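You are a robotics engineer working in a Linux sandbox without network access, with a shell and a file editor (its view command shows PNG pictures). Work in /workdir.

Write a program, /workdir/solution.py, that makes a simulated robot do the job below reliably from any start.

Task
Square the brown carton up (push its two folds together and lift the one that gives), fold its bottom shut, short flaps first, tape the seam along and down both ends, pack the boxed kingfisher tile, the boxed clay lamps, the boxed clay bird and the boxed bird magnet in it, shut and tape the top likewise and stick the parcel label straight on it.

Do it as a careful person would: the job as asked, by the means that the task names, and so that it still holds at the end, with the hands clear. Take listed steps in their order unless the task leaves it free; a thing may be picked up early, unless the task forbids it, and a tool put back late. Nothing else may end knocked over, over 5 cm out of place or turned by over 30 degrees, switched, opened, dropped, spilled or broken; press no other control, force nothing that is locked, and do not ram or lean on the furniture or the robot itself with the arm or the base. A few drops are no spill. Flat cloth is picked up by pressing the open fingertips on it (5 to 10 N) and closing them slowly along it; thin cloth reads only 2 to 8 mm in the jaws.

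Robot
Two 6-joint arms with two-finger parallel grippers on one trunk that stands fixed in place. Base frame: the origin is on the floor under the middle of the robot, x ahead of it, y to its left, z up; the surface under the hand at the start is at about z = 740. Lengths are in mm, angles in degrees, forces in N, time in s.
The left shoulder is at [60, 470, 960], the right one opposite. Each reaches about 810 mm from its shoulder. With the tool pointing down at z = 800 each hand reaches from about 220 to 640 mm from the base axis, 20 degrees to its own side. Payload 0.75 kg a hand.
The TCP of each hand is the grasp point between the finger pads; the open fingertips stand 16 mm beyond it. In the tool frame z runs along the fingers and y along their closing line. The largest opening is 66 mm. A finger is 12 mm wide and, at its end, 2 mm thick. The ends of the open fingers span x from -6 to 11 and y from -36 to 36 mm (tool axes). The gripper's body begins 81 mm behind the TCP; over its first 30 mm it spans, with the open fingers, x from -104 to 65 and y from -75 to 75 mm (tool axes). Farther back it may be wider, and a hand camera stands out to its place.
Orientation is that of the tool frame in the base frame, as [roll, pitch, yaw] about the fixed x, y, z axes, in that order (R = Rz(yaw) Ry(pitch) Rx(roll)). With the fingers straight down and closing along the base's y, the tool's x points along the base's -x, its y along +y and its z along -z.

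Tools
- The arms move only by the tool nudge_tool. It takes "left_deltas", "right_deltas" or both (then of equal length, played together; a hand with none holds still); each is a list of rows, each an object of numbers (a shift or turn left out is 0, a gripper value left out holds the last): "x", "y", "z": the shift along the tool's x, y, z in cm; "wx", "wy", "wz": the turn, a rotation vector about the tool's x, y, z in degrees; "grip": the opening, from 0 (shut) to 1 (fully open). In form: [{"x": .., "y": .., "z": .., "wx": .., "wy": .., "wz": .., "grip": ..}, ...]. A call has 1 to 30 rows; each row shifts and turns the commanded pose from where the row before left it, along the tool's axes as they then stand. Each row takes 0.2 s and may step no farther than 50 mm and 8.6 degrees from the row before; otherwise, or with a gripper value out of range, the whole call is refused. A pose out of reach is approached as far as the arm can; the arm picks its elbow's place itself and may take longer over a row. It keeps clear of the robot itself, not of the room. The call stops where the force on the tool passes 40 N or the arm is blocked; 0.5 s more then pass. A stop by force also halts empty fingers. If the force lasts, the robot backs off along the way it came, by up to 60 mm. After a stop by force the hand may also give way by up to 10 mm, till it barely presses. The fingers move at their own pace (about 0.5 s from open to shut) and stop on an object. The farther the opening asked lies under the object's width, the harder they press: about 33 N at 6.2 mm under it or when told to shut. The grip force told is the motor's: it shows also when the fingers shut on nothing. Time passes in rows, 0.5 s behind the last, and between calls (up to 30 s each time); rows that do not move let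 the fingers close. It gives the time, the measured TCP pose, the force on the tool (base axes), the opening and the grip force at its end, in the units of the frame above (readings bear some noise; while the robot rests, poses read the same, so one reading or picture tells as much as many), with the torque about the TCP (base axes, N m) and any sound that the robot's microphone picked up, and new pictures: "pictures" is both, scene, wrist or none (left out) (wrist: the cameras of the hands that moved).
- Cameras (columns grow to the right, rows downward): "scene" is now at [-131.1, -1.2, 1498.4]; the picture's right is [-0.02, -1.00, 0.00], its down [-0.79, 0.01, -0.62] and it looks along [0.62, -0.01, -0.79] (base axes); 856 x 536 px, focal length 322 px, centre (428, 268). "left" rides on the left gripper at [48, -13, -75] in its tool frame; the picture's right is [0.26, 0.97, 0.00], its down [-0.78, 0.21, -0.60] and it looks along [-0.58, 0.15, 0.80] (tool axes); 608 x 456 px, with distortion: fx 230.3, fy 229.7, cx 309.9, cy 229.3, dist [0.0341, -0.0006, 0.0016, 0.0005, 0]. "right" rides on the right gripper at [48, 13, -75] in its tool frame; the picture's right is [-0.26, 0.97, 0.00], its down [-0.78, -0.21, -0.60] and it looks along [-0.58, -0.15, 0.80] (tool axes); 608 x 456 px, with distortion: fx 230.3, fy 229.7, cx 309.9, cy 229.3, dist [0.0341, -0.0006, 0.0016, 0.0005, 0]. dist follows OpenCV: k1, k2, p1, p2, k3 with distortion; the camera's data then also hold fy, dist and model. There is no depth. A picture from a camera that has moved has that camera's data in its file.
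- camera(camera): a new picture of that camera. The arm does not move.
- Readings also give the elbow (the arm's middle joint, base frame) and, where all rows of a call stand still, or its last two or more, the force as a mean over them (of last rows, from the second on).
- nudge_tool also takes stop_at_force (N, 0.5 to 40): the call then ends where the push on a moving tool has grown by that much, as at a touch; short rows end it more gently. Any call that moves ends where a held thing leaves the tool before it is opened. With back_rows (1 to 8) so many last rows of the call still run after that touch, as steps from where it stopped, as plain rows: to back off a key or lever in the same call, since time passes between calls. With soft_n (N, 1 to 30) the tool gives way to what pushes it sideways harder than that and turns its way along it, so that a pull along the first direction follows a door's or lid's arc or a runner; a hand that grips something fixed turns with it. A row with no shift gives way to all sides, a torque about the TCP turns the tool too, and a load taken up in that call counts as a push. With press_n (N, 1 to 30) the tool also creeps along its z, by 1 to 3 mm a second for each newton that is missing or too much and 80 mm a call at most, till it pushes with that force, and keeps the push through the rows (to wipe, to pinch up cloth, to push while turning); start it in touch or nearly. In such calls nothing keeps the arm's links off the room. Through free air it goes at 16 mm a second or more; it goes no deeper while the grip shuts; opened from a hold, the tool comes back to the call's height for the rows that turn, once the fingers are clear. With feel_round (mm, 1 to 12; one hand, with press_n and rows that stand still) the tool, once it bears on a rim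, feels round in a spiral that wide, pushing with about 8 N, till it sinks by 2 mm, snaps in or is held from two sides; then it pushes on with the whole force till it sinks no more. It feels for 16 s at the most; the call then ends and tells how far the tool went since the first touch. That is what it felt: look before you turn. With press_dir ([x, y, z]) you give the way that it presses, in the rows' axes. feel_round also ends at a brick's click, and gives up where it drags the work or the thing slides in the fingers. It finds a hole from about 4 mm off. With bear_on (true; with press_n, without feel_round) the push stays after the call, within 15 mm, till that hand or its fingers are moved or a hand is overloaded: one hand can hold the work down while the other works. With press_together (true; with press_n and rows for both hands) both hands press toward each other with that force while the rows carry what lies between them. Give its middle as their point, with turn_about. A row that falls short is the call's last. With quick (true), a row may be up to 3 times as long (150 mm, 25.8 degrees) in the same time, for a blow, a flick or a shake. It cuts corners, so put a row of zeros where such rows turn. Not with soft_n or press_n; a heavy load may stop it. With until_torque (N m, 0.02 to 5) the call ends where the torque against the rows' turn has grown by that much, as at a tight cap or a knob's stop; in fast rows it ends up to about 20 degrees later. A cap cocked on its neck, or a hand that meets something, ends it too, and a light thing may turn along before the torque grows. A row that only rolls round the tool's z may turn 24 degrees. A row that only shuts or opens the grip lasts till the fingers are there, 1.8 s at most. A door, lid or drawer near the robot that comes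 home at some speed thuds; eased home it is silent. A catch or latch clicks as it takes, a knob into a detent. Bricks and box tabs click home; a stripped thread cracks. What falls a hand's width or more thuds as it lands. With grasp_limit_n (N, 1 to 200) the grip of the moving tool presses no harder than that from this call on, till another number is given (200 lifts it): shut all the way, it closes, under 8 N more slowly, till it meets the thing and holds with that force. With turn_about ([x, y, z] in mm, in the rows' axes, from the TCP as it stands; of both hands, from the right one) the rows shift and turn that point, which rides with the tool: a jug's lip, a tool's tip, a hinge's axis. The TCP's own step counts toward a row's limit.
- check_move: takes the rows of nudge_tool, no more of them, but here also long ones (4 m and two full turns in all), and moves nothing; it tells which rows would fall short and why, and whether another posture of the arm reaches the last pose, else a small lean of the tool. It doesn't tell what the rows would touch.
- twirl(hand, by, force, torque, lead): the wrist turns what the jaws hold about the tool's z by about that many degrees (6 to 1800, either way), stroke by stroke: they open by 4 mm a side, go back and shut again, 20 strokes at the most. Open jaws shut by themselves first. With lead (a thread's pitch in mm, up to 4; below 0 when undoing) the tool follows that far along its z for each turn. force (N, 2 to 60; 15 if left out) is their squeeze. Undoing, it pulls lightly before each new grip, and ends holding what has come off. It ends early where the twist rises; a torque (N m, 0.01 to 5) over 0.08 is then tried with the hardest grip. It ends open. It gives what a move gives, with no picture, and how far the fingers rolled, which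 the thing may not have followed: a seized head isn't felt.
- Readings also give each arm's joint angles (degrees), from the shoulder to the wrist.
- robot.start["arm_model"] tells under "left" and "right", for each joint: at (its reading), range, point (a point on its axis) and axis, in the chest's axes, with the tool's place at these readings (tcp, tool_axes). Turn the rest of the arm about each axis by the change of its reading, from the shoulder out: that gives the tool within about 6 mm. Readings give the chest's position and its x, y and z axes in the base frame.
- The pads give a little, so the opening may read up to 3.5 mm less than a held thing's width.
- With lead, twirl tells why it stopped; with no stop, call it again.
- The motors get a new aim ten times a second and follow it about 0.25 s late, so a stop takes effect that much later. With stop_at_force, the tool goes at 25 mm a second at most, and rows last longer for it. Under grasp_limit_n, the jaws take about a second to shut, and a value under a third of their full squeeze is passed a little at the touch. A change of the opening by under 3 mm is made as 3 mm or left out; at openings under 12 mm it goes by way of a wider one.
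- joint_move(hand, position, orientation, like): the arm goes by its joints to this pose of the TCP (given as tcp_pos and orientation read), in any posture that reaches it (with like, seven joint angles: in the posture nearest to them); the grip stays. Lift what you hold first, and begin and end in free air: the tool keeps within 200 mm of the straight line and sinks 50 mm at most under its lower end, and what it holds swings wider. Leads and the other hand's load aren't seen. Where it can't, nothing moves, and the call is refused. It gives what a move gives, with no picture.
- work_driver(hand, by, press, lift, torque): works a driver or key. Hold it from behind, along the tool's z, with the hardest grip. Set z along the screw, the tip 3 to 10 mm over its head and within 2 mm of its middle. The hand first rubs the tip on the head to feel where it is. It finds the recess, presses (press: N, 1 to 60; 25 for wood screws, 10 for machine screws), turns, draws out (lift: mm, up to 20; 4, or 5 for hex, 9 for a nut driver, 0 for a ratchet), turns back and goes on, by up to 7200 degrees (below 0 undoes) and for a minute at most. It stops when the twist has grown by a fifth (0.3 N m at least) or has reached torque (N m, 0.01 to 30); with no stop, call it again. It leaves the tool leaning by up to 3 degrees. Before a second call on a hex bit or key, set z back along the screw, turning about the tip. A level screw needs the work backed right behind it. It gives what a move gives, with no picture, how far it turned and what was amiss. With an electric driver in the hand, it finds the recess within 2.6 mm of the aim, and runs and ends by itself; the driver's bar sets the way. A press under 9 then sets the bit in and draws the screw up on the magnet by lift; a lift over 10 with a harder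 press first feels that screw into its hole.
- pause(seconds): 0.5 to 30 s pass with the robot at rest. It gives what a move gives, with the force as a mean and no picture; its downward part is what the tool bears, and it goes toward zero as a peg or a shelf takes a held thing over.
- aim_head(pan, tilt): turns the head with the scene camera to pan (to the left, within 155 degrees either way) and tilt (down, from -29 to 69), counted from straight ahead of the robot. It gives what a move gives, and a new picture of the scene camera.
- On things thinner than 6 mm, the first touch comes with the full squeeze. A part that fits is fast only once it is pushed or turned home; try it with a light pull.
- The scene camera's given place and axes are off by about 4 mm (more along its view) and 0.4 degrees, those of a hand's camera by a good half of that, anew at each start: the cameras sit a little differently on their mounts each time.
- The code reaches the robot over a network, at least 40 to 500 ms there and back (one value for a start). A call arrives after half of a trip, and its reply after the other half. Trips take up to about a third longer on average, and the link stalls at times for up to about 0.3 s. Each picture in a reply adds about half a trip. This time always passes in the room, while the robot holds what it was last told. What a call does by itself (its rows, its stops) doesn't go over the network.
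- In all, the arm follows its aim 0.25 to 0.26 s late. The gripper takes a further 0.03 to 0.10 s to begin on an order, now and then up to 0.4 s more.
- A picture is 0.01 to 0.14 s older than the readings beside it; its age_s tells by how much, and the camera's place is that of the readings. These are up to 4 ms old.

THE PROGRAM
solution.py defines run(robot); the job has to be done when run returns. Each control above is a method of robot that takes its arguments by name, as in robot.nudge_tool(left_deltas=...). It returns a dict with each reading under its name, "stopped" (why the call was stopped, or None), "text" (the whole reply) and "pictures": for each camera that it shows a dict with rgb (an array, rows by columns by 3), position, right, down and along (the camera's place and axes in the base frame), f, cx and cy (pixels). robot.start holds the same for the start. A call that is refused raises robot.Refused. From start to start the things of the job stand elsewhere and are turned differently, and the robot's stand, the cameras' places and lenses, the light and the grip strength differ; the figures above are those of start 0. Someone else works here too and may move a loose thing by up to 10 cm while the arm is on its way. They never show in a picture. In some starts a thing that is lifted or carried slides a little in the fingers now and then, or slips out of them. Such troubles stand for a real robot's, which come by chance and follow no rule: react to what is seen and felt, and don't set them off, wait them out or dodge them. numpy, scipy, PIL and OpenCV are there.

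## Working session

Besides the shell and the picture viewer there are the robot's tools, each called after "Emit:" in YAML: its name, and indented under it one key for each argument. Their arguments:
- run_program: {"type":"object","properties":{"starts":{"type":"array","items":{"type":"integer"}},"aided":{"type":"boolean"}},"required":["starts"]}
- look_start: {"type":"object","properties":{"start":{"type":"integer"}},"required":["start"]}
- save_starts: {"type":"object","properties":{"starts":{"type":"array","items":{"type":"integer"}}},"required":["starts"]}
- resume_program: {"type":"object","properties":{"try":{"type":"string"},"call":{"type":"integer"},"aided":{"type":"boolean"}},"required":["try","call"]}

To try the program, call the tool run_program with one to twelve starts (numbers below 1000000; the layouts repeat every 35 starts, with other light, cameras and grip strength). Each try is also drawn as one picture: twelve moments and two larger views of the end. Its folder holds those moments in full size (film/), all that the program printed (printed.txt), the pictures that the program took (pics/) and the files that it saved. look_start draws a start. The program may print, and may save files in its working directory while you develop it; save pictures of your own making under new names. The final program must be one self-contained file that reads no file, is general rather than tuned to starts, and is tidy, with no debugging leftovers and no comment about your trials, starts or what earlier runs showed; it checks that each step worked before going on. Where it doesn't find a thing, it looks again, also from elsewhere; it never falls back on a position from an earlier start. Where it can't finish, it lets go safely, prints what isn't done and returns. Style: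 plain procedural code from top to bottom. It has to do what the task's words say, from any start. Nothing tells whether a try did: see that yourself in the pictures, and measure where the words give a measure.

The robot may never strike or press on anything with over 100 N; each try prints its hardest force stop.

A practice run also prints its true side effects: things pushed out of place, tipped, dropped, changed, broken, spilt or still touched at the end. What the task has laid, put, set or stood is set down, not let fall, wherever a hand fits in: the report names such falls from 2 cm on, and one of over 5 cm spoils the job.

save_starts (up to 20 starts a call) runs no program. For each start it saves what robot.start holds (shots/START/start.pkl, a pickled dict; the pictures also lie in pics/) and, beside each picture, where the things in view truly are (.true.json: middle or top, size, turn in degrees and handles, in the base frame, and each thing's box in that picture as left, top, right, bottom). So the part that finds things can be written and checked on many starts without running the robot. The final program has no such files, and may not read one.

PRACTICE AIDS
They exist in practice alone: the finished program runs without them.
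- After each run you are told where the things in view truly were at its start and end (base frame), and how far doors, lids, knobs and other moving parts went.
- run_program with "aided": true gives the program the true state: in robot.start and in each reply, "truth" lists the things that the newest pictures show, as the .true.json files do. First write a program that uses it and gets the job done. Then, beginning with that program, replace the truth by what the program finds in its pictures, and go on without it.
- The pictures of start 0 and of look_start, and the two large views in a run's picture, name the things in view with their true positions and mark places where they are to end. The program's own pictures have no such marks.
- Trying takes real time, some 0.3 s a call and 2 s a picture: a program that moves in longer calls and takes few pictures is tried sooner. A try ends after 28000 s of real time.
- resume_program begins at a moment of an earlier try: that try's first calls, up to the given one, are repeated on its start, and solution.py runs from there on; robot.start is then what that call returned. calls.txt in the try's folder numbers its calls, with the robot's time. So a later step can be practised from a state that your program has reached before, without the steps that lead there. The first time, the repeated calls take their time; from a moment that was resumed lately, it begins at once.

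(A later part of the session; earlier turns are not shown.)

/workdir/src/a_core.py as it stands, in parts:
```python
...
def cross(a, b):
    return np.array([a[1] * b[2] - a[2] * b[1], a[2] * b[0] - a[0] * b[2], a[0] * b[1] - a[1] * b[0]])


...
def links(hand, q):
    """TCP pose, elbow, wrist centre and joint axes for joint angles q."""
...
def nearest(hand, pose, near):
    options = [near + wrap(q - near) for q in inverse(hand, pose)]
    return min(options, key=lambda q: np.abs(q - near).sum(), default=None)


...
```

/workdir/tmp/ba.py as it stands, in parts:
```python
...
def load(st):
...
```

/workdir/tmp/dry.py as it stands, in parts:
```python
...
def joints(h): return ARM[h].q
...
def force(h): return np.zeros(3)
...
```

```bash
cd /workdir && cat src/b_camera.py && for f in dev/h.py dev/truth.py dev/aided.py dev/crop.py; do echo "#### $f"; cat $f; done
```

```text
# ---------------------------------------------------------------- the cameras

SURVEY = np.array([[39, 19, 80, -12, 77, 2], [75, -17, 137, -61, 70, -32], [51, -13, 111, -9, 47, 37],
                   [42, 3, 96, 9, 47, 154], [33, 36, 60, -2, 89, 108], [-8, 29, 81, 28, 109, 23],
                   [5, -24, 156, 77, 42, 59], [-48, -35, 155, 51, 56, 63]], float)  # varied postures over the table
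CAMERA_DOUBT = {"scene": [0.4] * 3 + [4] * 3, "left": [0.25] * 3 + [2.5] * 3 + [2] * 6,
                "right": [0.25] * 3 + [2.5] * 3 + [2] * 6}  # turn and shift on the mount, then the joints' offsets


def camera_pose(view, error):
    """Where a camera truly was, given its error on the mount and its arm's joint offsets."""
    p, rotation = view.mount
    p, rotation = p + rotation @ error[3:6], rotation @ turn(error[:3])
    if view.name == "scene":
        return p, rotation
    tcp, axes = forward(view.name, view.q + error[6:])
    return tcp + axes @ p, axes @ rotation


def picture(name):
    """A new picture, with its camera's lens and true pose."""
    data = call("camera", camera=name)["pictures"][name]
    u, _, v = np.linalg.svd(np.column_stack([data["right"], data["down"], data["along"]]))
    view = SimpleNamespace(name=name, rgb=np.ascontiguousarray(data["rgb"], np.uint8),
                           focal=np.array([data["f"], data.get("fy", data["f"])]),
                           middle=np.array([data["cx"], data["cy"]]), lens=np.array(data.get("dist", np.zeros(5)), float),
                           mount=(np.array(data["position"], float), u @ v),
                           arms={hand: (joints(hand), opening(hand)) for hand in HANDS})
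    if name in HANDS:
        view.q = joints(name) - ARM[name].offset
        tcp, axes = forward(name, view.q)
        view.mount = axes.T @ (view.mount[0] - tcp), axes.T @ view.mount[1]
    view.eye, view.axes = camera_pose(view, NOW.error[name])
    return view


def distort(view, x, y):
    k1, k2, p1, p2, k3 = view.lens
    r = np.minimum(x * x + y * y, 9)
    gain = 1 + r * (k1 + r * (k2 + r * k3))
    return x * gain + 2 * p1 * x * y + p2 * (r + 2 * x * x), y * gain + p1 * (r + 2 * y * y) + 2 * p2 * x * y


def project(view, points):
    """The pixels of points; far outside the picture for points behind the camera."""
    local = (points - view.eye) @ view.axes
    depth = np.maximum(local[..., 2], 1e-3)
    return np.stack(distort(view, local[..., 0] / depth, local[..., 1] / depth), -1) * view.focal + view.middle


def rays(view, pixels):
    """The lines of sight through pixels, in the camera's axes, at depth 1."""
    seen = (np.asarray(pixels, float) - view.middle) / view.focal
    true = seen.copy()
    for _ in range(8):
        true += seen - np.stack(distort(view, true[..., 0], true[..., 1]), -1)
    return np.concatenate([true, np.ones_like(true[..., :1])], -1)


def on_level(view, pixels, z):
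    """Where the lines of sight through pixels meet the height z."""
    lines = rays(view, pixels) @ view.axes.T
    return view.eye + lines * (z - view.eye[2]) / np.minimum(lines[..., 2:], -1e-3)


def landmarks(views):
    """Spots that three or more views show: per sighting the view, the spot's number and the line of sight."""
    sift, lines, marks, pairs = cv2.SIFT_create(1300, contrastThreshold=0.015), [], [], []
    for view in views:
        light = cv2.erode(cv2.GaussianBlur(view.rgb.max(2), (0, 0), 1.5), np.ones((7, 7))) > 55
        spots, mark = sift.detectAndCompute(cv2.cvtColor(view.rgb, cv2.COLOR_RGB2GRAY), light.astype(np.uint8))
        lines.append(rays(view, np.array([spot.pt for spot in spots]).reshape(-1, 2)))
        marks.append(np.sqrt(mark / mark.sum(1, keepdims=True)) if spots else None)
    first = np.cumsum([0] + [len(line) for line in lines])
    for i, a in enumerate(views):
        for j, b in enumerate(views[:i]):
            if min(len(lines[i]), len(lines[j])) < 12:
                continue
            alike = marks[i] @ marks[j].T
            best, (second, top) = alike.argmax(1), np.partition(alike, -2, axis=1)[:, -2:].T
            mine = np.flatnonzero((1 - top < 0.64 * (1 - second)) & (alike.argmax(0)[best] == np.arange(len(best))))
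            normal = np.cross(lines[i][mine] @ a.axes.T, b.eye - a.eye)
            other = lines[j][best[mine]] @ b.axes.T
            mine = mine[np.abs((normal * other).sum(1)) < 0.15 * np.linalg.norm(normal, axis=1) * np.linalg.norm(other, axis=1)]
            if len(mine) >= 12:
                good = cv2.findEssentialMat(lines[i][mine, :2], lines[j][best[mine], :2], np.eye(3), cv2.RANSAC, 0.99, 0.005)[1]
                if good is not None and good.sum() >= 12:
                    mine = mine[good.ravel() > 0]
                    pairs.append([first[i] + mine, first[j] + best[mine]])
    if not pairs:
        raise Failed("the cameras show too little to find their places")
    pairs = np.hstack(pairs)
    count, spot = connected_components(sparse.coo_matrix((np.ones(pairs.shape[1]), pairs), (first[-1],) * 2), directed=False)
    seer = np.repeat(np.arange(len(views)), np.diff(first))
    sightings, seers = np.bincount(spot), np.bincount(np.unique(spot * 100 + seer) // 100, minlength=count)
    keep = ((sightings >= 3) & (sightings == seers))[spot]
    return seer[keep], np.unique(spot[keep], return_inverse=True)[1], np.vstack(lines)[keep]


def block_matrix(values, column, columns):
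    """A sparse matrix that has each small block of values in rows of its own, at the block column given."""
    return sparse.bsr_matrix((values, column, np.arange(len(values) + 1)),
                             (len(values) * values.shape[1], columns * values.shape[2])).tocsr()


def calibrate(views):
    """Find the joints' offsets and the cameras' errors that make all views agree (bundle adjustment)."""
    seer, spot, line = landmarks(views)
    doubt = np.concatenate(list(CAMERA_DOUBT.values()))
    part = {"scene": slice(0, 6), "left": slice(6, 18), "right": slice(18, 30)}
    error, count, focal = np.zeros(30), spot.max() + 1, np.array([view.focal[0] for view in views])[seer]

    def summed(values):
        total = np.zeros((count,) + values.shape[1:])
        np.add.at(total, spot, values)
        return total

    for step in range(14):
        effect = np.zeros((len(views), 6, 30))
        for i, view in enumerate(views):
            view.eye, view.axes = camera_pose(view, error[part[view.name]])
            for k in np.arange(30)[part[view.name]]:
                eye, axes = camera_pose(view, (error + 1e-3 * np.eye(30)[k])[part[view.name]])
                effect[i, :, k] = np.r_[(axes @ view.axes.T)[[2, 0, 1], [1, 2, 0]], eye - view.eye] / 1e-3
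        eye, axes = np.array([v.eye for v in views])[seer], np.array([v.axes for v in views])[seer]
        if step == 0:
            along = np.einsum("nij,nj->ni", axes, line) / np.linalg.norm(line, axis=1, keepdims=True)
            across = np.eye(3) - along[:, :, None] * along[:, None]
            points = np.linalg.solve(summed(across) + 1e-4 * np.eye(3),
                                     summed(across @ eye[..., None]) + 1e-4 * np.array([[500], [0], [TABLE]]))[..., 0]
        offset = points[spot] - eye
        local = np.einsum("nji,nj->ni", axes, offset)
        depth = np.maximum(local[:, 2:], 30)
        wrong = (local[:, :2] / depth - line[:, :2]) * focal[:, None]
        weight = (local[:, 2] > 30) / np.sqrt(max(0.7, 12 * 0.55 ** step) ** 2 + (wrong ** 2).sum(1))
        slope = np.concatenate([np.tile(np.eye(2), (len(spot), 1, 1)), (-local[:, :2] / depth)[..., None]], 2)
        by_point = np.einsum("nij,nkj->nik", slope, axes) * (focal * weight / depth[:, 0])[:, None, None]
        by_view = block_matrix(np.concatenate([np.cross(by_point, offset[:, None]), -by_point], 2), seer, len(views))
        by_error, rest = by_view @ effect.reshape(-1, 30), (wrong * weight[:, None]).ravel()
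        ease = block_matrix(np.linalg.inv(summed(by_point.transpose(0, 2, 1) @ by_point) + 1e-6 * np.eye(3)), np.arange(count), count)
        by_point = block_matrix(by_point, spot, count)
        shared, pull = by_point.T @ by_error, by_point.T @ rest
        change = -np.linalg.solve(by_error.T @ by_error - shared.T @ (ease @ shared) + np.diag(doubt ** -2.0),
                                  by_error.T @ rest - shared.T @ (ease @ pull) + error / doubt ** 2)
        error += change
        points -= (ease @ (pull + shared @ change)).reshape(-1, 3)
    NOW.error = {name: error[part[name]] for name in part}
    for view in views:
        view.eye, view.axes = camera_pose(view, NOW.error[view.name])
    return np.median(np.linalg.norm(wrong, axis=1)), points


def survey():
    """Look at the table from many postures and calibrate arms and cameras by it. Gives the views."""
    NOW.error = {name: np.zeros(len(doubt)) for name, doubt in CAMERA_DOUBT.items()}
    call("aim_head", pan=0, tilt=50)
    views = []
    for q in SURVEY:
        swing(q, q, rest=3)
        views += [picture(hand) for hand in HANDS]
    views.append(picture("scene"))
    NOW.calibration = calibrate(views)
    for hand in HANDS:
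        ARM[hand].offset = NOW.error[hand][6:]
        ARM[hand].q = ARM[hand].q + ARM[hand].offset
    return views
#### dev/h.py
# dev harness: loads src/*.py into this namespace, logs calls, saves state for resume
import glob as _g, pickle, os, sys, time, copy
for _f in sorted(_g.glob('/workdir/src/*.py')): exec(compile(open(_f).read(),_f,'exec'))
np.set_printoptions(precision=1,suppress=True,linewidth=220)
_call=call;_play=play
VERB=[False]
def _save():
    d={k:v for k,v in NOW.__dict__.items() if k!='robot'}
    with open('states.pkl','ab') as f: pickle.dump((NOW.n,d,ARM),f)
def call(name,**k):
    r=_call(name,**k);NOW.n+=1
    for t in r.get('truth',[]) or []: NOW.T[t['name']]=dict(t,n=NOW.n)
    NOW.read.pop('truth',None)
    if 'out of reach' in r['text']: print('%3d'%NOW.n,'SHORT',[l for l in r['text'].split('\n') if 'out of reach' in l])
    if 'sound' in r['text'].lower() and VERB[0]: print([l for l in r['text'].split('\n') if 'sound' in l.lower()])
    if r.get('stopped'): print('%3d'%NOW.n,'STOPPED',r['stopped'][:150])
    if name!='nudge_tool': _save()
    return r
def play(paths,**k):
    ok=_play(paths,**k);_save()
    if VERB[0]: print('%3d'%NOW.n,' | '.join('%s tip %s miss %s F %s g %.1f'%(h[0],where(h,ARM[h].push_at),miss(h,ARM[h].push_at),force(h),opening(h)) for h in paths))
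    return ok
_jaws=jaws
def jaws(*a,**k):
    _jaws(*a,**k);_save()
def begin(robot,resume=None):
    wake(robot);NOW.n=0;NOW.carried=None;NOW.T={t['name']:dict(t,n=0) for t in robot.start.get('truth',[]) or []}
    NOW.read.pop('truth',None);NOW.read.pop('arm_model',None)
    if resume:
        f=open('/workdir/runs/%s/states.pkl'%resume[0],'rb');got=None
        try:
            while True:
                d=pickle.load(f)
                if d[0]==resume[1]: got=d
        except EOFError: pass
        NOW.__dict__.update(got[1]);ARM.update(got[2]);_save()
        for a in ARM.values(): a.__dict__.setdefault('adrift',False)
def ck(name=''):
    _save();print('== CK',NOW.n,name,'t',NOW.read['time'])
def peek(cam='scene'):
    r=call('camera',camera=cam);T=r.get('truth',[]) or []
    sh=lambda n:n.replace('brown carton ','').replace(' bottom flap','B').replace(' top flap','T').replace('front','f').replace('back','b').replace('left','l').replace('right','r').replace(' wall','W')
    print('%3d'%NOW.n,'LOOK',cam[0],' '.join('%s=%g'%(sh(t['name']),t['now']) for t in sorted(T,key=lambda t:t['name']) if 'now' in t and abs(t['now'])>0.5),*['C %s yaw %g tilt %g'%(np.array(t['centre']).astype(int),t['yaw'],t['tilt']) for t in T if t['name']=='brown carton'])
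    return r['pictures'][cam]
def known(st):
    off={1:([-.17,-.18,.33,.58,-.76,-2.51],[-.28,.16,-.02,.76,-.75,1.62]),7:([.23,-.41,.49,.01,-2.1,-2.93],[-.73,.25,-.22,1.34,-.15,-.79])}[st]
    for h,o in zip(HANDS,off): ARM[h].offset=np.array(o);rebase(h)
#### dev/truth.py
# aided finders: truth in place of vision; dumps views+truth for offline work
DUMP=[0]
def dump(kind,cams,**extra):
    V=[picture(c) for c in cams];seen={n:t for n,t in NOW.T.items() if t['n']>NOW.n-len(cams)}
    out=[]
    for i,v in enumerate(V):
        f='v%03d_%s.png'%(NOW.n,v.name);cv2.imwrite(f,v.rgb[:,:,::-1]);w=copy.copy(v);w.rgb=f;out.append(w)
    with open('looks.pkl','ab') as f: pickle.dump(dict(n=NOW.n,kind=kind,views=out,truth=copy.deepcopy(NOW.T),seen=list(seen),prior=copy.deepcopy({k:getattr(NOW,k,None) for k in('box','gun','held','goods','label','origin')}),**extra),f)
    return V
def tc(s=''): return NOW.T['brown carton'+s]
def show_carton(tag):
    T={n:t for n,t in NOW.T.items() if t['n']>NOW.n-3}
    sh=lambda n:n.replace('brown carton ','').replace(' bottom flap','B').replace(' top flap','T').replace('front','f').replace('back','b').replace('left','l').replace('right','r').replace(' wall','W')
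    print('%3d'%NOW.n,tag,' '.join('%s=%.0f'%(sh(n),t['now']) for n,t in sorted(T.items()) if 'now' in t and abs(t['now'])>1.5 and n[13:] not in('back wall','right wall')),'tilt',tc()['tilt'],end=' ')
def settle_box(mid,az):
    b=NOW.box;az=b.az+wrap(az-b.az,180);d=np.r_[mid[:2],TABLE]-b.middle
    print('at',np.array(mid[:2]),'az %.0f'%az,'off',d[:2],'%.1f'%(az-b.az));r=max(np.linalg.norm(d),abs(az-b.az)*2)
    b.middle,b.az=np.r_[mid[:2],TABLE],az;return r
def find_flat():
    dump('flat',('scene','left','right'));show_carton('flat');t=tc();return settle_box(t['centre'],t['yaw'])
def find_sleeve():
    dump('sleeve',('scene','left','right'));show_carton('sleeve');t=tc();r=settle_box(t['centre'],t['yaw']);NOW.box.shear=tc(' left wall')['now'];return r
def find_carton():
    dump('carton',('scene','left','right'));b=NOW.box;show_carton(b.stance);t=tc();c=np.array(t['centre'],float)
    if b.stance!='on its side':
        m=rot_z(t['yaw']+90)@X;c=min((c+s*m*WIDE for s in(1,-1)),key=lambda p:np.linalg.norm((p-b.middle)[:2]))
        names=('right','left','back','front') if b.stance=='bottom up' else ('right','left','front','back')
        for k,n in enumerate(names):
            f=NOW.T.get('brown carton %s %s flap'%(n,'bottom' if b.stance=='bottom up' else 'top'))
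            if f and f['n']>NOW.n-3: b.flaps[k]=f['now']
    return settle_box(c,t['yaw'])
def thing(name,old,period,add=0):
    t=NOW.T[name];new=SimpleNamespace(middle=np.array(t['centre'],float),az=t['yaw']+add)
    if old is None: new.az=wrap(new.az,period);return new,99
    new.az=old.az+wrap(new.az-old.az,period);r=max(np.linalg.norm(new.middle-old.middle),abs(new.az-old.az))
    if r>3 or t['tilt']>3: print('%3d'%NOW.n,name,'MOVED',new.middle-old.middle,new.az-old.az,'tilt',t['tilt'])
    return new,r
def find_gun():
    dump('gun',('scene','right'));NOW.gun,r=thing('blue tape gun',NOW.gun,360);return r
def find_good(name):
    dump('good',('scene','left'),name=name);r=0
    for n in NOW.goods:
        NOW.goods[n],k=thing('boxed '+n,NOW.goods[n],180)
        if n==name: r=k
    return r
def find_label():
    dump('label',('scene','right'));NOW.label,r=thing('parcel label',NOW.label,180,90);return r
def gun_truth():
    T=NOW.T['blue tape gun'];p,R=where('right');c=R.T@(np.array(T['centre'])-p);hd=R.T@(np.array(T['handles'][0])-p)
    w=c-hd;phi=np.degrees(np.arctan2(w[2],w[0]));tw=np.degrees(np.arcsin(-w[1]/np.linalg.norm(w))-np.arcsin(17/95))
    Gt=rot_y(-phi)@rot_z(-tw)@np.diag([1,-1,-1.]);return Gt,c,phi,tw
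def find_held_gun():
    dump('held gun',('scene','left','right'));Gt,c,phi,tw=gun_truth()
    print('%3d'%NOW.n,'gun phi %.1f (thought %.1f) twist %.1f grip at'%(phi,gun_pitch(),tw),-Gt.T@c,'g',opening('right'));grip_gun(Gt,c)
def find_held_good(name):
    dump('held good',('scene','left'),name=name);t=NOW.T['boxed '+name];p,R=where('left');print('%3d'%NOW.n,name,'in hand',R.T@(np.array(t['centre'])-p),'g',opening('left'),'tilt',t['tilt'])
def find_held_label():
    dump('held label',('scene','left','right'));t=NOW.T['parcel label'];p,R=where('right');print('%3d'%NOW.n,'label in hand',R.T@(np.array(t['centre'])-p),'yaw',t['yaw'],'tilt',t['tilt'])
def find_all(views):
    out=[]
    for i,v in enumerate(views):
        f='s%02d_%s.png'%(i,v.name);cv2.imwrite(f,v.rgb[:,:,::-1]);w=copy.copy(v);w.rgb=f;out.append(w)
    with open('looks.pkl','ab') as f: pickle.dump(dict(n=NOW.n,kind='survey',views=out,truth=copy.deepcopy(NOW.T)),f)
    med,P=NOW.calibration;NOW.calibration=None;zz=P[(abs(P[:,2]-745)<25)&(P[:,0]<700)&(P[:,0]>250),2];hh,ed=np.histogram(zz,50,(720,770));top=np.argsort(-hh)[:4]
    print('calib px %.2f n %d z peaks'%(med,len(P)),ed[top]+.5,hh[top],[NOW.error[h][6:] for h in HANDS])
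    t=tc();NOW.box=carton_state(t['centre'],t['yaw'],'sleeve',2);NOW.origin=NOW.box.middle[:2].copy()
    NOW.gun=thing('blue tape gun',None,360)[0];NOW.label=thing('parcel label',None,180,90)[0]
    NOW.goods={n:thing('boxed '+n,None,180)[0] for n in GOODS}
#### dev/aided.py
exec(open('/workdir/dev/h.py').read());exec(open('/workdir/dev/truth.py').read())
import traceback
def s_survey(): find_all(survey())
def s_open(): open_carton(8.6)
def s_turn():
    shift_carton(roll_place(),-90)
STEPS=[('survey',s_survey),('open',s_open),('stand',lambda:stand_carton()),('foldB',lambda:fold_flaps()),('tapeB',lambda:tape_seam()),('unyawB',s_turn),
 ('roll1',lambda:roll_carton('on its side')),('roll2',lambda:roll_carton('upright')),('splay',lambda:(splay_flaps(),find_carton()))]+[('pack%d'%i,(lambda n:lambda:pack(n))(n)) for i,n in enumerate(GOODS)]+[
 ('foldT',lambda:fold_flaps()),('tapeT',lambda:tape_seam()),('unyawT',lambda:shift_carton(work_place(),-90)),('label',lambda:(take_label(),find_carton(),stick_label(),find_carton()))]
def steps(first='survey',last='label'):
    N=[n for n,_ in STEPS]
    for n,f in STEPS[N.index(first):N.index(last)+1]:
        try: f()
        except Exception:
            print('FAILED in',n,'call',NOW.n);traceback.print_exc(limit=-4,file=sys.stdout);peek();return
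        ck(n)
#### dev/crop.py
# python3 dev/crop.py run cam n0 n1 x0 y0 x1 y1 scale cols [gamma]  (n0,n1 python slice over that cam's pictures)
import sys,glob,numpy as np
from PIL import Image,ImageDraw
a=sys.argv;fs=sorted(glob.glob('/workdir/runs/%03d_start*/pics/*%s.png'%(int(a[1].split('/')[0]),a[2])))
if '/' in a[1]: fs=[f for f in fs if '_start%s/'%a[1].split('/')[1] in f]
fs=fs[int(a[3]):(int(a[4]) or None)];box=tuple(map(int,a[5:9]));s=float(a[9]);c=int(a[10]);g=float(a[11]) if len(a)>11 else 1
w,h=int((box[2]-box[0])*s),int((box[3]-box[1])*s);W=Image.new('RGB',(w*c,h*((len(fs)+c-1)//c)))
for i,f in enumerate(fs):
    im=Image.fromarray(((np.array(Image.open(f).convert('RGB').crop(box).resize((w,h),Image.BICUBIC))/255.)**g*255).astype('uint8'))
    ImageDraw.Draw(im).text((3,3),f.split('/')[-1][:3],fill=(255,0,255));W.paste(im,(i%c*w,i//c*h))
W.save('/workdir/tmp/a.png')
```

```bash
cd /workdir; ls runs/067_start30 runs/067_start30/film runs/067_start30/pics | head -80
```

```text
runs/067_start30:
calls.txt
film
film.png
looks.pkl
pics
printed.txt
s00_left.png
s01_right.png
s02_left.png
s03_right.png
s04_left.png
s05_right.png
s06_left.png
s07_right.png
s08_left.png
s09_right.png
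s10_left.png
s11_right.png
s12_left.png
s13_right.png
s14_left.png
s15_right.png
s16_scene.png
solution.py
states.pkl

runs/067_start30/film:
00_0s.png
01_12s.png
02_31s.png
03_48s.png
04_60s.png
05_77s.png
06_93s.png
07_109s.png
08_129s.png
09_145s.png
10_169s.png
11_193s.png

runs/067_start30/pics:
000_left.json
000_left.png
000_right.json
000_right.png
000_scene.json
000_scene.png
001_scene.json
001_scene.png
006_left.json
006_left.png
007_right.json
007_right.png
010_left.json
010_left.png
011_right.json
011_right.png
014_left.json
014_left.png
015_right.json
015_right.png
018_left.json
018_left.png
019_right.json
019_right.png
021_left.json
021_left.png
022_right.json
022_right.png
025_left.json
025_left.png
026_right.json
026_right.png
028_left.json
028_left.png
029_right.json
029_right.png
032_left.json
032_left.png
```

```bash
cd /workdir && cat runs/067_start30/printed.txt | cut -c1-420; ls runs/067_start30/pics | grep -c right.png; python3 dev/crop.py 67/30 right 10 14 0 0 608 456 1 2; cat runs/067_start30/calls.txt | sed -n 30,50p | cut -c1-200
```

```text
calib px 0.29 n 311 z peaks [740.5 752.5 741.5 743.5] [22 14  9  8] [array([ 0.3, -0.1,  0.2, -1.2,  0.2, -0.6]), array([-0.1,  0.3, -0.5,  0.9,  0.7, -0. ])]
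== CK 28  t 39.2
H10.5 z0 -0.8[-5.0/3.3 0.5/9.9 F-5,11 5,2] P26[-1.8/3.3 -0.9/10.8 F-29,9 32,3 W2 t0 z751][-1.5/3.4 -0.6/12.6 F-28,9 22,-4 W2.8 t0 z753][-1.0/3.7 0.0/13.7 F-26,7 19,-5 W3.3 t0 z754][-0.8/3.7 0.2/14.8 F-26,8 17,-7 W3.7 t0 z755]
H9 z0 -0.8[-6.4/3.2 -0.0/6.4 F-7,16 2,1] P22[-3.3/3.4 -2.2/9.3 F-28,11 29,5 W2 t0 z751][-2.6/3.6 -1.6/10.2 F-25,8 21,-4 W2.3 t0 z752][-0.5/3.4 0.4/11.2 F-24,9 15,-5 W2.8 t0 z753][1.0/3.4 1.9/12.2 F-23,8 11,-6 W3 t0 z754]
H7.5 z0 2.5[-6.2/3.2 2.1/10.2 F-8,15 5,1] P25[-2.9/3.5 -1.9/10.7 F-28,11 30,2 W2 t0 z751][-2.8/3.5 -1.6/12.0 F-28,10 24,-5 W2.5 t0 z752][-2.8/3.7 -1.9/13.0 F-28,10 19,-6 W3 t0 z753][-2.2/3.6 -1.7/14.1 F-27,8 16,-7 W3.3 t0 z754]
H6 z0 1.7[-5.1/3.4 1.3/7.8 F-7,16 -2,1] P31[-2.8/3.5 -1.8/7.2 F-32,8 23,9 W2 t0 z751][-2.7/3.6 -1.7/9.0 F-32,10 14,-6 W2.3 t0 z752][-2.6/3.6 -2.0/12.5 F-31,8 22,-7 W3 t0 z755][-2.3/3.6 -2.0/15.1 F-30,6 21,-7 W4.6 t0 z758]
H3 z0 6.1[-4.8/3.4 1.5/9.1 F-4,8 5,1] P23[-3.1/3.5 -1.9/10.9 F-28,9 28,6 W2.4 t2 z754][-2.8/3.5 -1.7/11.7 F-25,8 20,-4 W3 t2 z755][-2.0/3.5 -1.1/12.9 F-26,8 15,-6 W3.5 t1 z756][-1.9/3.5 -1.1/14.9 F-26,10 11,-8 W4.5 t0 z757]
29
30 48.3 s camera
31 50.6 s nudge_tool
32 52.6 s nudge_tool
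33 54.2 s nudge_tool
34 55.5 s nudge_tool
35 57.0 s nudge_tool
36 58.1 s nudge_tool
37 59.5 s nudge_tool
38 60.9 s nudge_tool
39 62.3 s nudge_tool
40 63.7 s nudge_tool
41 64.0 s camera
42 65.8 s nudge_tool
43 66.0 s camera
44 67.8 s nudge_tool
45 68.0 s camera
46 69.8 s nudge_tool
47 70.0 s camera
48 72.2 s nudge_tool
49 73.6 s nudge_tool
50 75.0 s nudge_tool
```

View /workdir/runs/067_start30/film/04_60s.png

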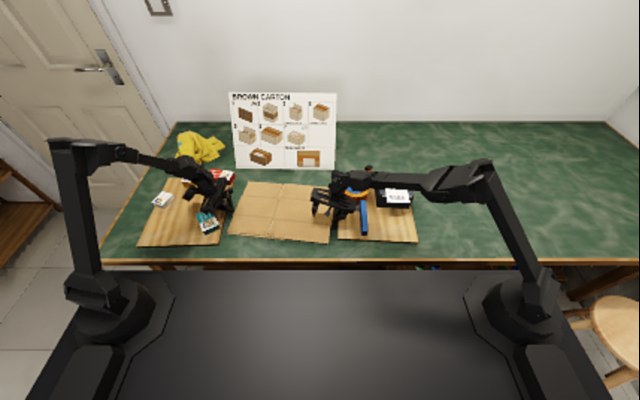

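View /workdir/tmp/a.png

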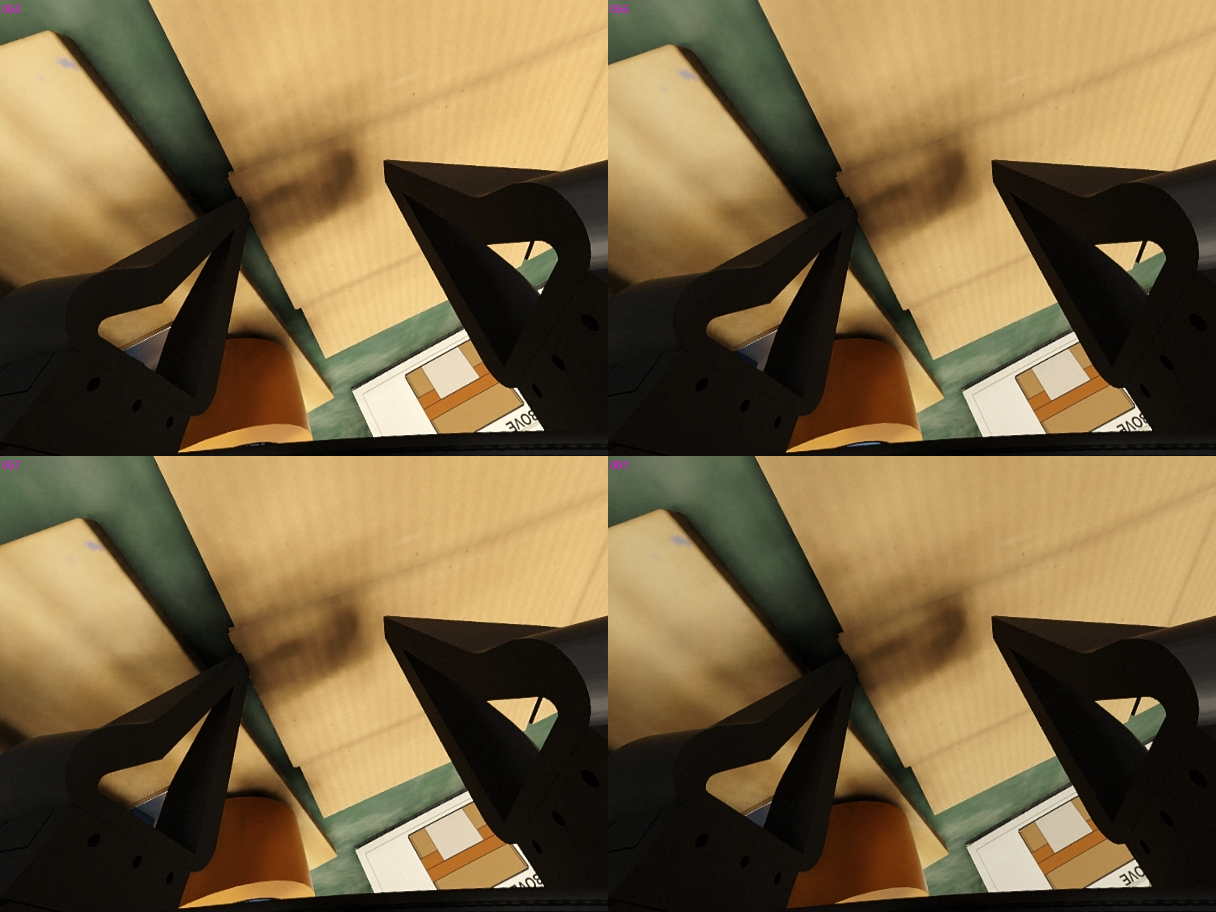

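```bash
cd /workdir && sed -n 3,5p runs/067_start7/printed.txt | cut -c1-330; cat > tmp/st.py <<'E'
import sys,pickle
exec(open('/workdir/dev/h.py').read())
f=open('/workdir/runs/%s/states.pkl'%sys.argv[1],'rb');a,b=int(sys.argv[2]),int(sys.argv[3]);h=sys.argv[4];last=None
try:
  while True:
    n,d,A=pickle.load(f)
    if a<=n<=b and n!=last:
        last=n;NOW.__dict__.update(d);ARM.update(A);arm=ARM[h];qc=nearest(h,arm.command,arm.q)
        print(n,'q',joints(h),'q-aim',np.round(joints(h)-arm.q,1),'cmd-q',np.round(qc+arm.offset-joints(h),1),'way',arm.way,'F',force(h))
except EOFError: pass
E
python3 tmp/st.py 067_start30 33 47 right
```

```text
H10.5 z0 -1.9[-0.7/1.6 1.2/8.6 F-3,2 5,3] P22[-2.7/1.3 -0.8/8.8 F-28,6 33,5 W2 t0 z751][-3.0/1.3 -1.5/14.9 F-26,5 25,-3 W4.4 t0 z757][-2.9/1.3 -2.9/24.3 F-27,5 27,-2 W8.2 t0 z767][-3.0/1.3 -4.2/33.5 F-27,7 27,-1 W11.6 t0 z776]
H9 z0 -1.9[-6.9/1.3 2.5/6.7 F-6,9 4,1] P26[-3.4/1.4 -1.6/9.0 F-29,4 32,5 W2 t0 z751][-4.0/1.5 -2.6/16.4 F-30,6 27,-3 W4.9 t0 z759][-4.1/1.5 -4.4/28.0 F-28,6 27,-2 W9.4 t0 z770][-4.1/1.4 -6.2/37.1 F-28,6 28,0 W13 t0 z779]
H7.5 z0 -2.1[-1.7/1.6 -0.1/5.8 F-2,1 5,-2] P23[-3.2/1.4 -1.4/7.5 F-28,7 32,-2 W3 t0 z754][-3.6/1.5 -2.5/10.5 F-27,4 26,-3 W4.3 t0 z757][-4.0/1.5 -3.6/21.2 F-26,4 27,-2 W8.3 t0 z767][-4.1/1.5 -5.8/33.1 F-26,5 26,-1 W13 t0 z779]
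33 q [49.  45.7 77.  14.3 43.5 47.1] q-aim [ 0.   0.   0.7 -0.2 -0.4  0.3] cmd-q [ 0.1 -2.6 -1.4  0.1  0.5 -0.2] way [ 1. -1. -1. -1.  1.  1.] F [ 0.  -0.2 -3. ]
34 q [49.2 46.1 76.1 14.  43.5 47.4] q-aim [ 0.1 -0.2  0.4 -0.4 -0.3  0.5] cmd-q [ 0.  -0.1 -1.   0.4  0.3 -0.4] way [ 1.   1.  -1.  -1.   0.3  1. ] F [-3.6 -4.4  1.5]
35 q [49.3 46.6 75.4 13.9 43.7 47.7] q-aim [ 0.1 -0.1  0.4 -0.4 -0.4  0.5] cmd-q [ 0.  -0.2 -1.   0.3  0.5 -0.3] way [ 1.  1. -1. -1.  1.  1.] F [-3.8 -5.   1.4]
36 q [49.2 46.7 75.  14.8 44.3 46.5] q-aim [-0.1 -0.   0.   0.5  0.2 -0.7] cmd-q [-0.1 -0.2 -1.   0.1  0.3  0.1] way [-1.  1. -1.  1.  1. -1.] F [-5.2 -4.7  2.2]
37 q [49.1 46.8 74.5 14.7 44.4 46.6] q-aim [-0.1  0.1 -0.5  0.4  0.2 -0.6] cmd-q [ 0.6 -0.6 -1.1  1.  -0.2 -0. ] way [-1.  1. -1.  1.  1. -1.] F [ -3.5 -10.7   1.3]
38 q [48.9 46.9 74.2 14.6 44.6 46.7] q-aim [-0.3  0.3 -0.8  0.3  0.5 -0.5] cmd-q [ 1.5 -1.  -1.5  1.9 -1.1 -0.1] way [-1.  1. -1.  1.  1. -1.] F [ -8.3 -23.9   2.6]
39 q [48.8 47.  74.2 14.8 44.6 46.3] q-aim [-0.4  0.3 -0.9  0.5  0.5 -0.9] cmd-q [ 2.1 -1.2 -1.8  2.2 -1.4  0.3] way [-1.  1. -1.  1.  1. -1.] F [ -6.6 -26.2   3. ]
40 q [48.7 47.1 74.  14.9 44.6 46.2] q-aim [-0.5  0.4 -1.   0.6  0.5 -1.1] cmd-q [ 2.3 -1.4 -1.8  2.4 -1.6  0.5] way [-1.  1. -1.  1.  1. -1.] F [ -8.8 -31.6   3. ]
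41 q [48.7 47.1 74.  14.9 44.6 46.2] q-aim [-0.5  0.4 -1.   0.6  0.5 -1.1] cmd-q [ 2.3 -1.4 -1.8  2.4 -1.6  0.5] way [-1.  1. -1.  1.  1. -1.] F [ -8.7 -31.5   4.3]
42 q [48.7 47.1 73.6 14.7 45.2 46.5] q-aim [-0.6  1.3 -1.4  0.6  0.2 -1. ] cmd-q [ 2.5 -5.2 -1.5  1.7 -1.3  0.7] way [-0.9 -1.  -1.  -1.   1.   1. ] F [ -1.9 -21.6  -4.4]
43 q [48.7 47.1 73.6 14.7 45.2 46.5] q-aim [-0.6  1.3 -1.4  0.6  0.2 -1. ] cmd-q [ 2.5 -5.2 -1.5  1.7 -1.3  0.7] way [-0.9 -1.  -1.  -1.   1.   1. ] F [ -2.4 -22.2  -3.8]
44 q [48.9 47.  73.4 14.2 46.  47.6] q-aim [-0.3  2.  -1.3  0.4  0.  -0.3] cmd-q [ 2.3 -5.8 -1.5  2.  -1.1  0. ] way [-0.7 -1.  -1.  -1.   1.   1. ] F [ -0.5 -19.1  -5.5]
45 q [48.9 47.  73.4 14.2 46.  47.6] q-aim [-0.3  2.  -1.3  0.4  0.  -0.3] cmd-q [ 2.3 -5.8 -1.5  2.  -1.1  0. ] way [-0.7 -1.  -1.  -1.   1.   1. ] F [ -1.1 -19.9  -5.2]
46 q [49.3 46.9 73.4 13.9 46.8 48.2] q-aim [-0.   2.6 -1.1  0.3 -0.1 -0.1] cmd-q [ 2.2 -6.4 -1.7  2.1 -1.  -0.2] way [-0.4 -1.  -1.  -1.   1.   1. ] F [  1.5 -16.9  -6.6]
47 q [49.3 46.9 73.4 13.9 46.8 48.2] q-aim [-0.   2.6 -1.1  0.3 -0.1 -0.1] cmd-q [ 2.2 -6.4 -1.7  2.1 -1.  -0.2] way [-0.4 -1.  -1.  -1.   1.   1. ] F [  0.9 -17.5  -5.9]
```

```bash
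cd /workdir && cat > tmp/st2.py <<'E'
import sys,pickle
exec(open('/workdir/dev/h.py').read())
def load(run):
    f=open('/workdir/runs/%s/states.pkl'%run,'rb');out={}
    try:
        while True:
            n,d,A=pickle.load(f);out[n]=(d,A)
    except EOFError: return out
for run,a,b in (('067_start30',33,47),('067_start7',33,50),('067_start4',33,50)):
    S=load(run);h='right';print(run)
    for n in range(a,b):
        if n not in S: continue
        d,A=S[n];NOW.__dict__.update(d);ARM.update(A);arm=ARM[h];qc=nearest(h,arm.command,arm.q);q=joints(h)
        p,R,el,wr,ax=links(h,q);tq=lambda pt,F:np.cross(pt-SHOULDER[h],F)@ax[1]/1000
        G=tq((SHOULDER[h]+el)/2,-7.85*Z)+tq((el+wr)/2,-7.85*Z)+tq(wr+90*R[:,2],-8.8*Z)
        M=np.array(NOW.read[h+'_moment'])
        print('[%d %.1f G%.1f t%.1f c%.1f]'%(n,q[1],G,tq(p,force(h))+M@ax[1],(qc+arm.offset-q)[1]),end=' ')
    print()
E
python3 tmp/st2.py
```

```text
067_start30
[33 45.7 G8.7 t1.6 c-2.6] [34 46.1 G8.7 t0.2 c-0.1] [35 46.6 G8.8 t0.2 c-0.2] [36 46.7 G8.8 t-0.1 c-0.2] [37 46.8 G8.8 t1.3 c-0.6] [38 46.9 G8.8 t3.1 c-1.0] [39 47.0 G8.8 t3.3 c-1.2] [40 47.1 G8.8 t4.3 c-1.4] [41 47.1 G8.8 t3.6 c-1.4] [42 47.1 G8.8 t6.0 c-5.2] [43 47.1 G8.8 t5.8 c-5.2] [44 47.0 G8.8 t6.1 c-5.8] [45 47.0 G8.8 t6.1 c-5.8] [46 46.9 G8.8 t6.1 c-6.4] 
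067_start7
[33 33.3 G7.3 t1.4 c-2.4] [34 34.1 G7.4 t0.3 c-0.4] [35 33.8 G7.4 t1.2 c-2.4] [36 34.0 G7.4 t0.5 c-0.2] [37 34.2 G7.4 t-0.1 c-0.3] [38 34.3 G7.4 t1.3 c-0.6] [39 34.3 G7.4 t3.1 c-0.9] [40 34.3 G7.4 t3.8 c-1.1] [41 34.3 G7.4 t3.6 c-1.1] [42 33.6 G7.4 t5.8 c-4.0] [43 33.6 G7.4 t5.5 c-4.0] [44 32.5 G7.4 t5.2 c-3.8] [45 32.5 G7.4 t5.0 c-3.8] [46 31.4 G7.4 t4.4 c-3.6] [47 31.4 G7.4 t4.2 c-3.6] [48 33.2 G7.3 t0.3 c-0.3] [49 34.2 G7.4 t-0.0 c-0.3] 
067_start4
[33 30.8 G6.9 t0.9 c-2.2] [34 31.5 G6.9 t0.2 c-0.3] [35 31.4 G6.9 t1.0 c-2.4] [36 31.4 G6.9 t0.6 c-1.3] [37 31.5 G6.9 t1.4 c-1.4] [38 31.5 G6.9 t1.8 c-1.6] [39 31.5 G7.0 t2.5 c-1.7] [40 31.5 G7.0 t2.2 c-1.7] [41 30.5 G6.9 t2.7 c-2.9] [42 30.5 G6.9 t2.0 c-2.9] [43 29.1 G6.9 t1.7 c-2.5] [44 29.1 G6.9 t1.5 c-2.5] [45 28.1 G6.9 t1.4 c-2.5] [46 28.1 G6.9 t1.6 c-2.5] [47 30.5 G6.9 t-0.5 c-0.2] [48 31.6 G6.9 t-0.4 c-0.4] [49 31.3 G6.9 t0.2 c-2.3] 
```

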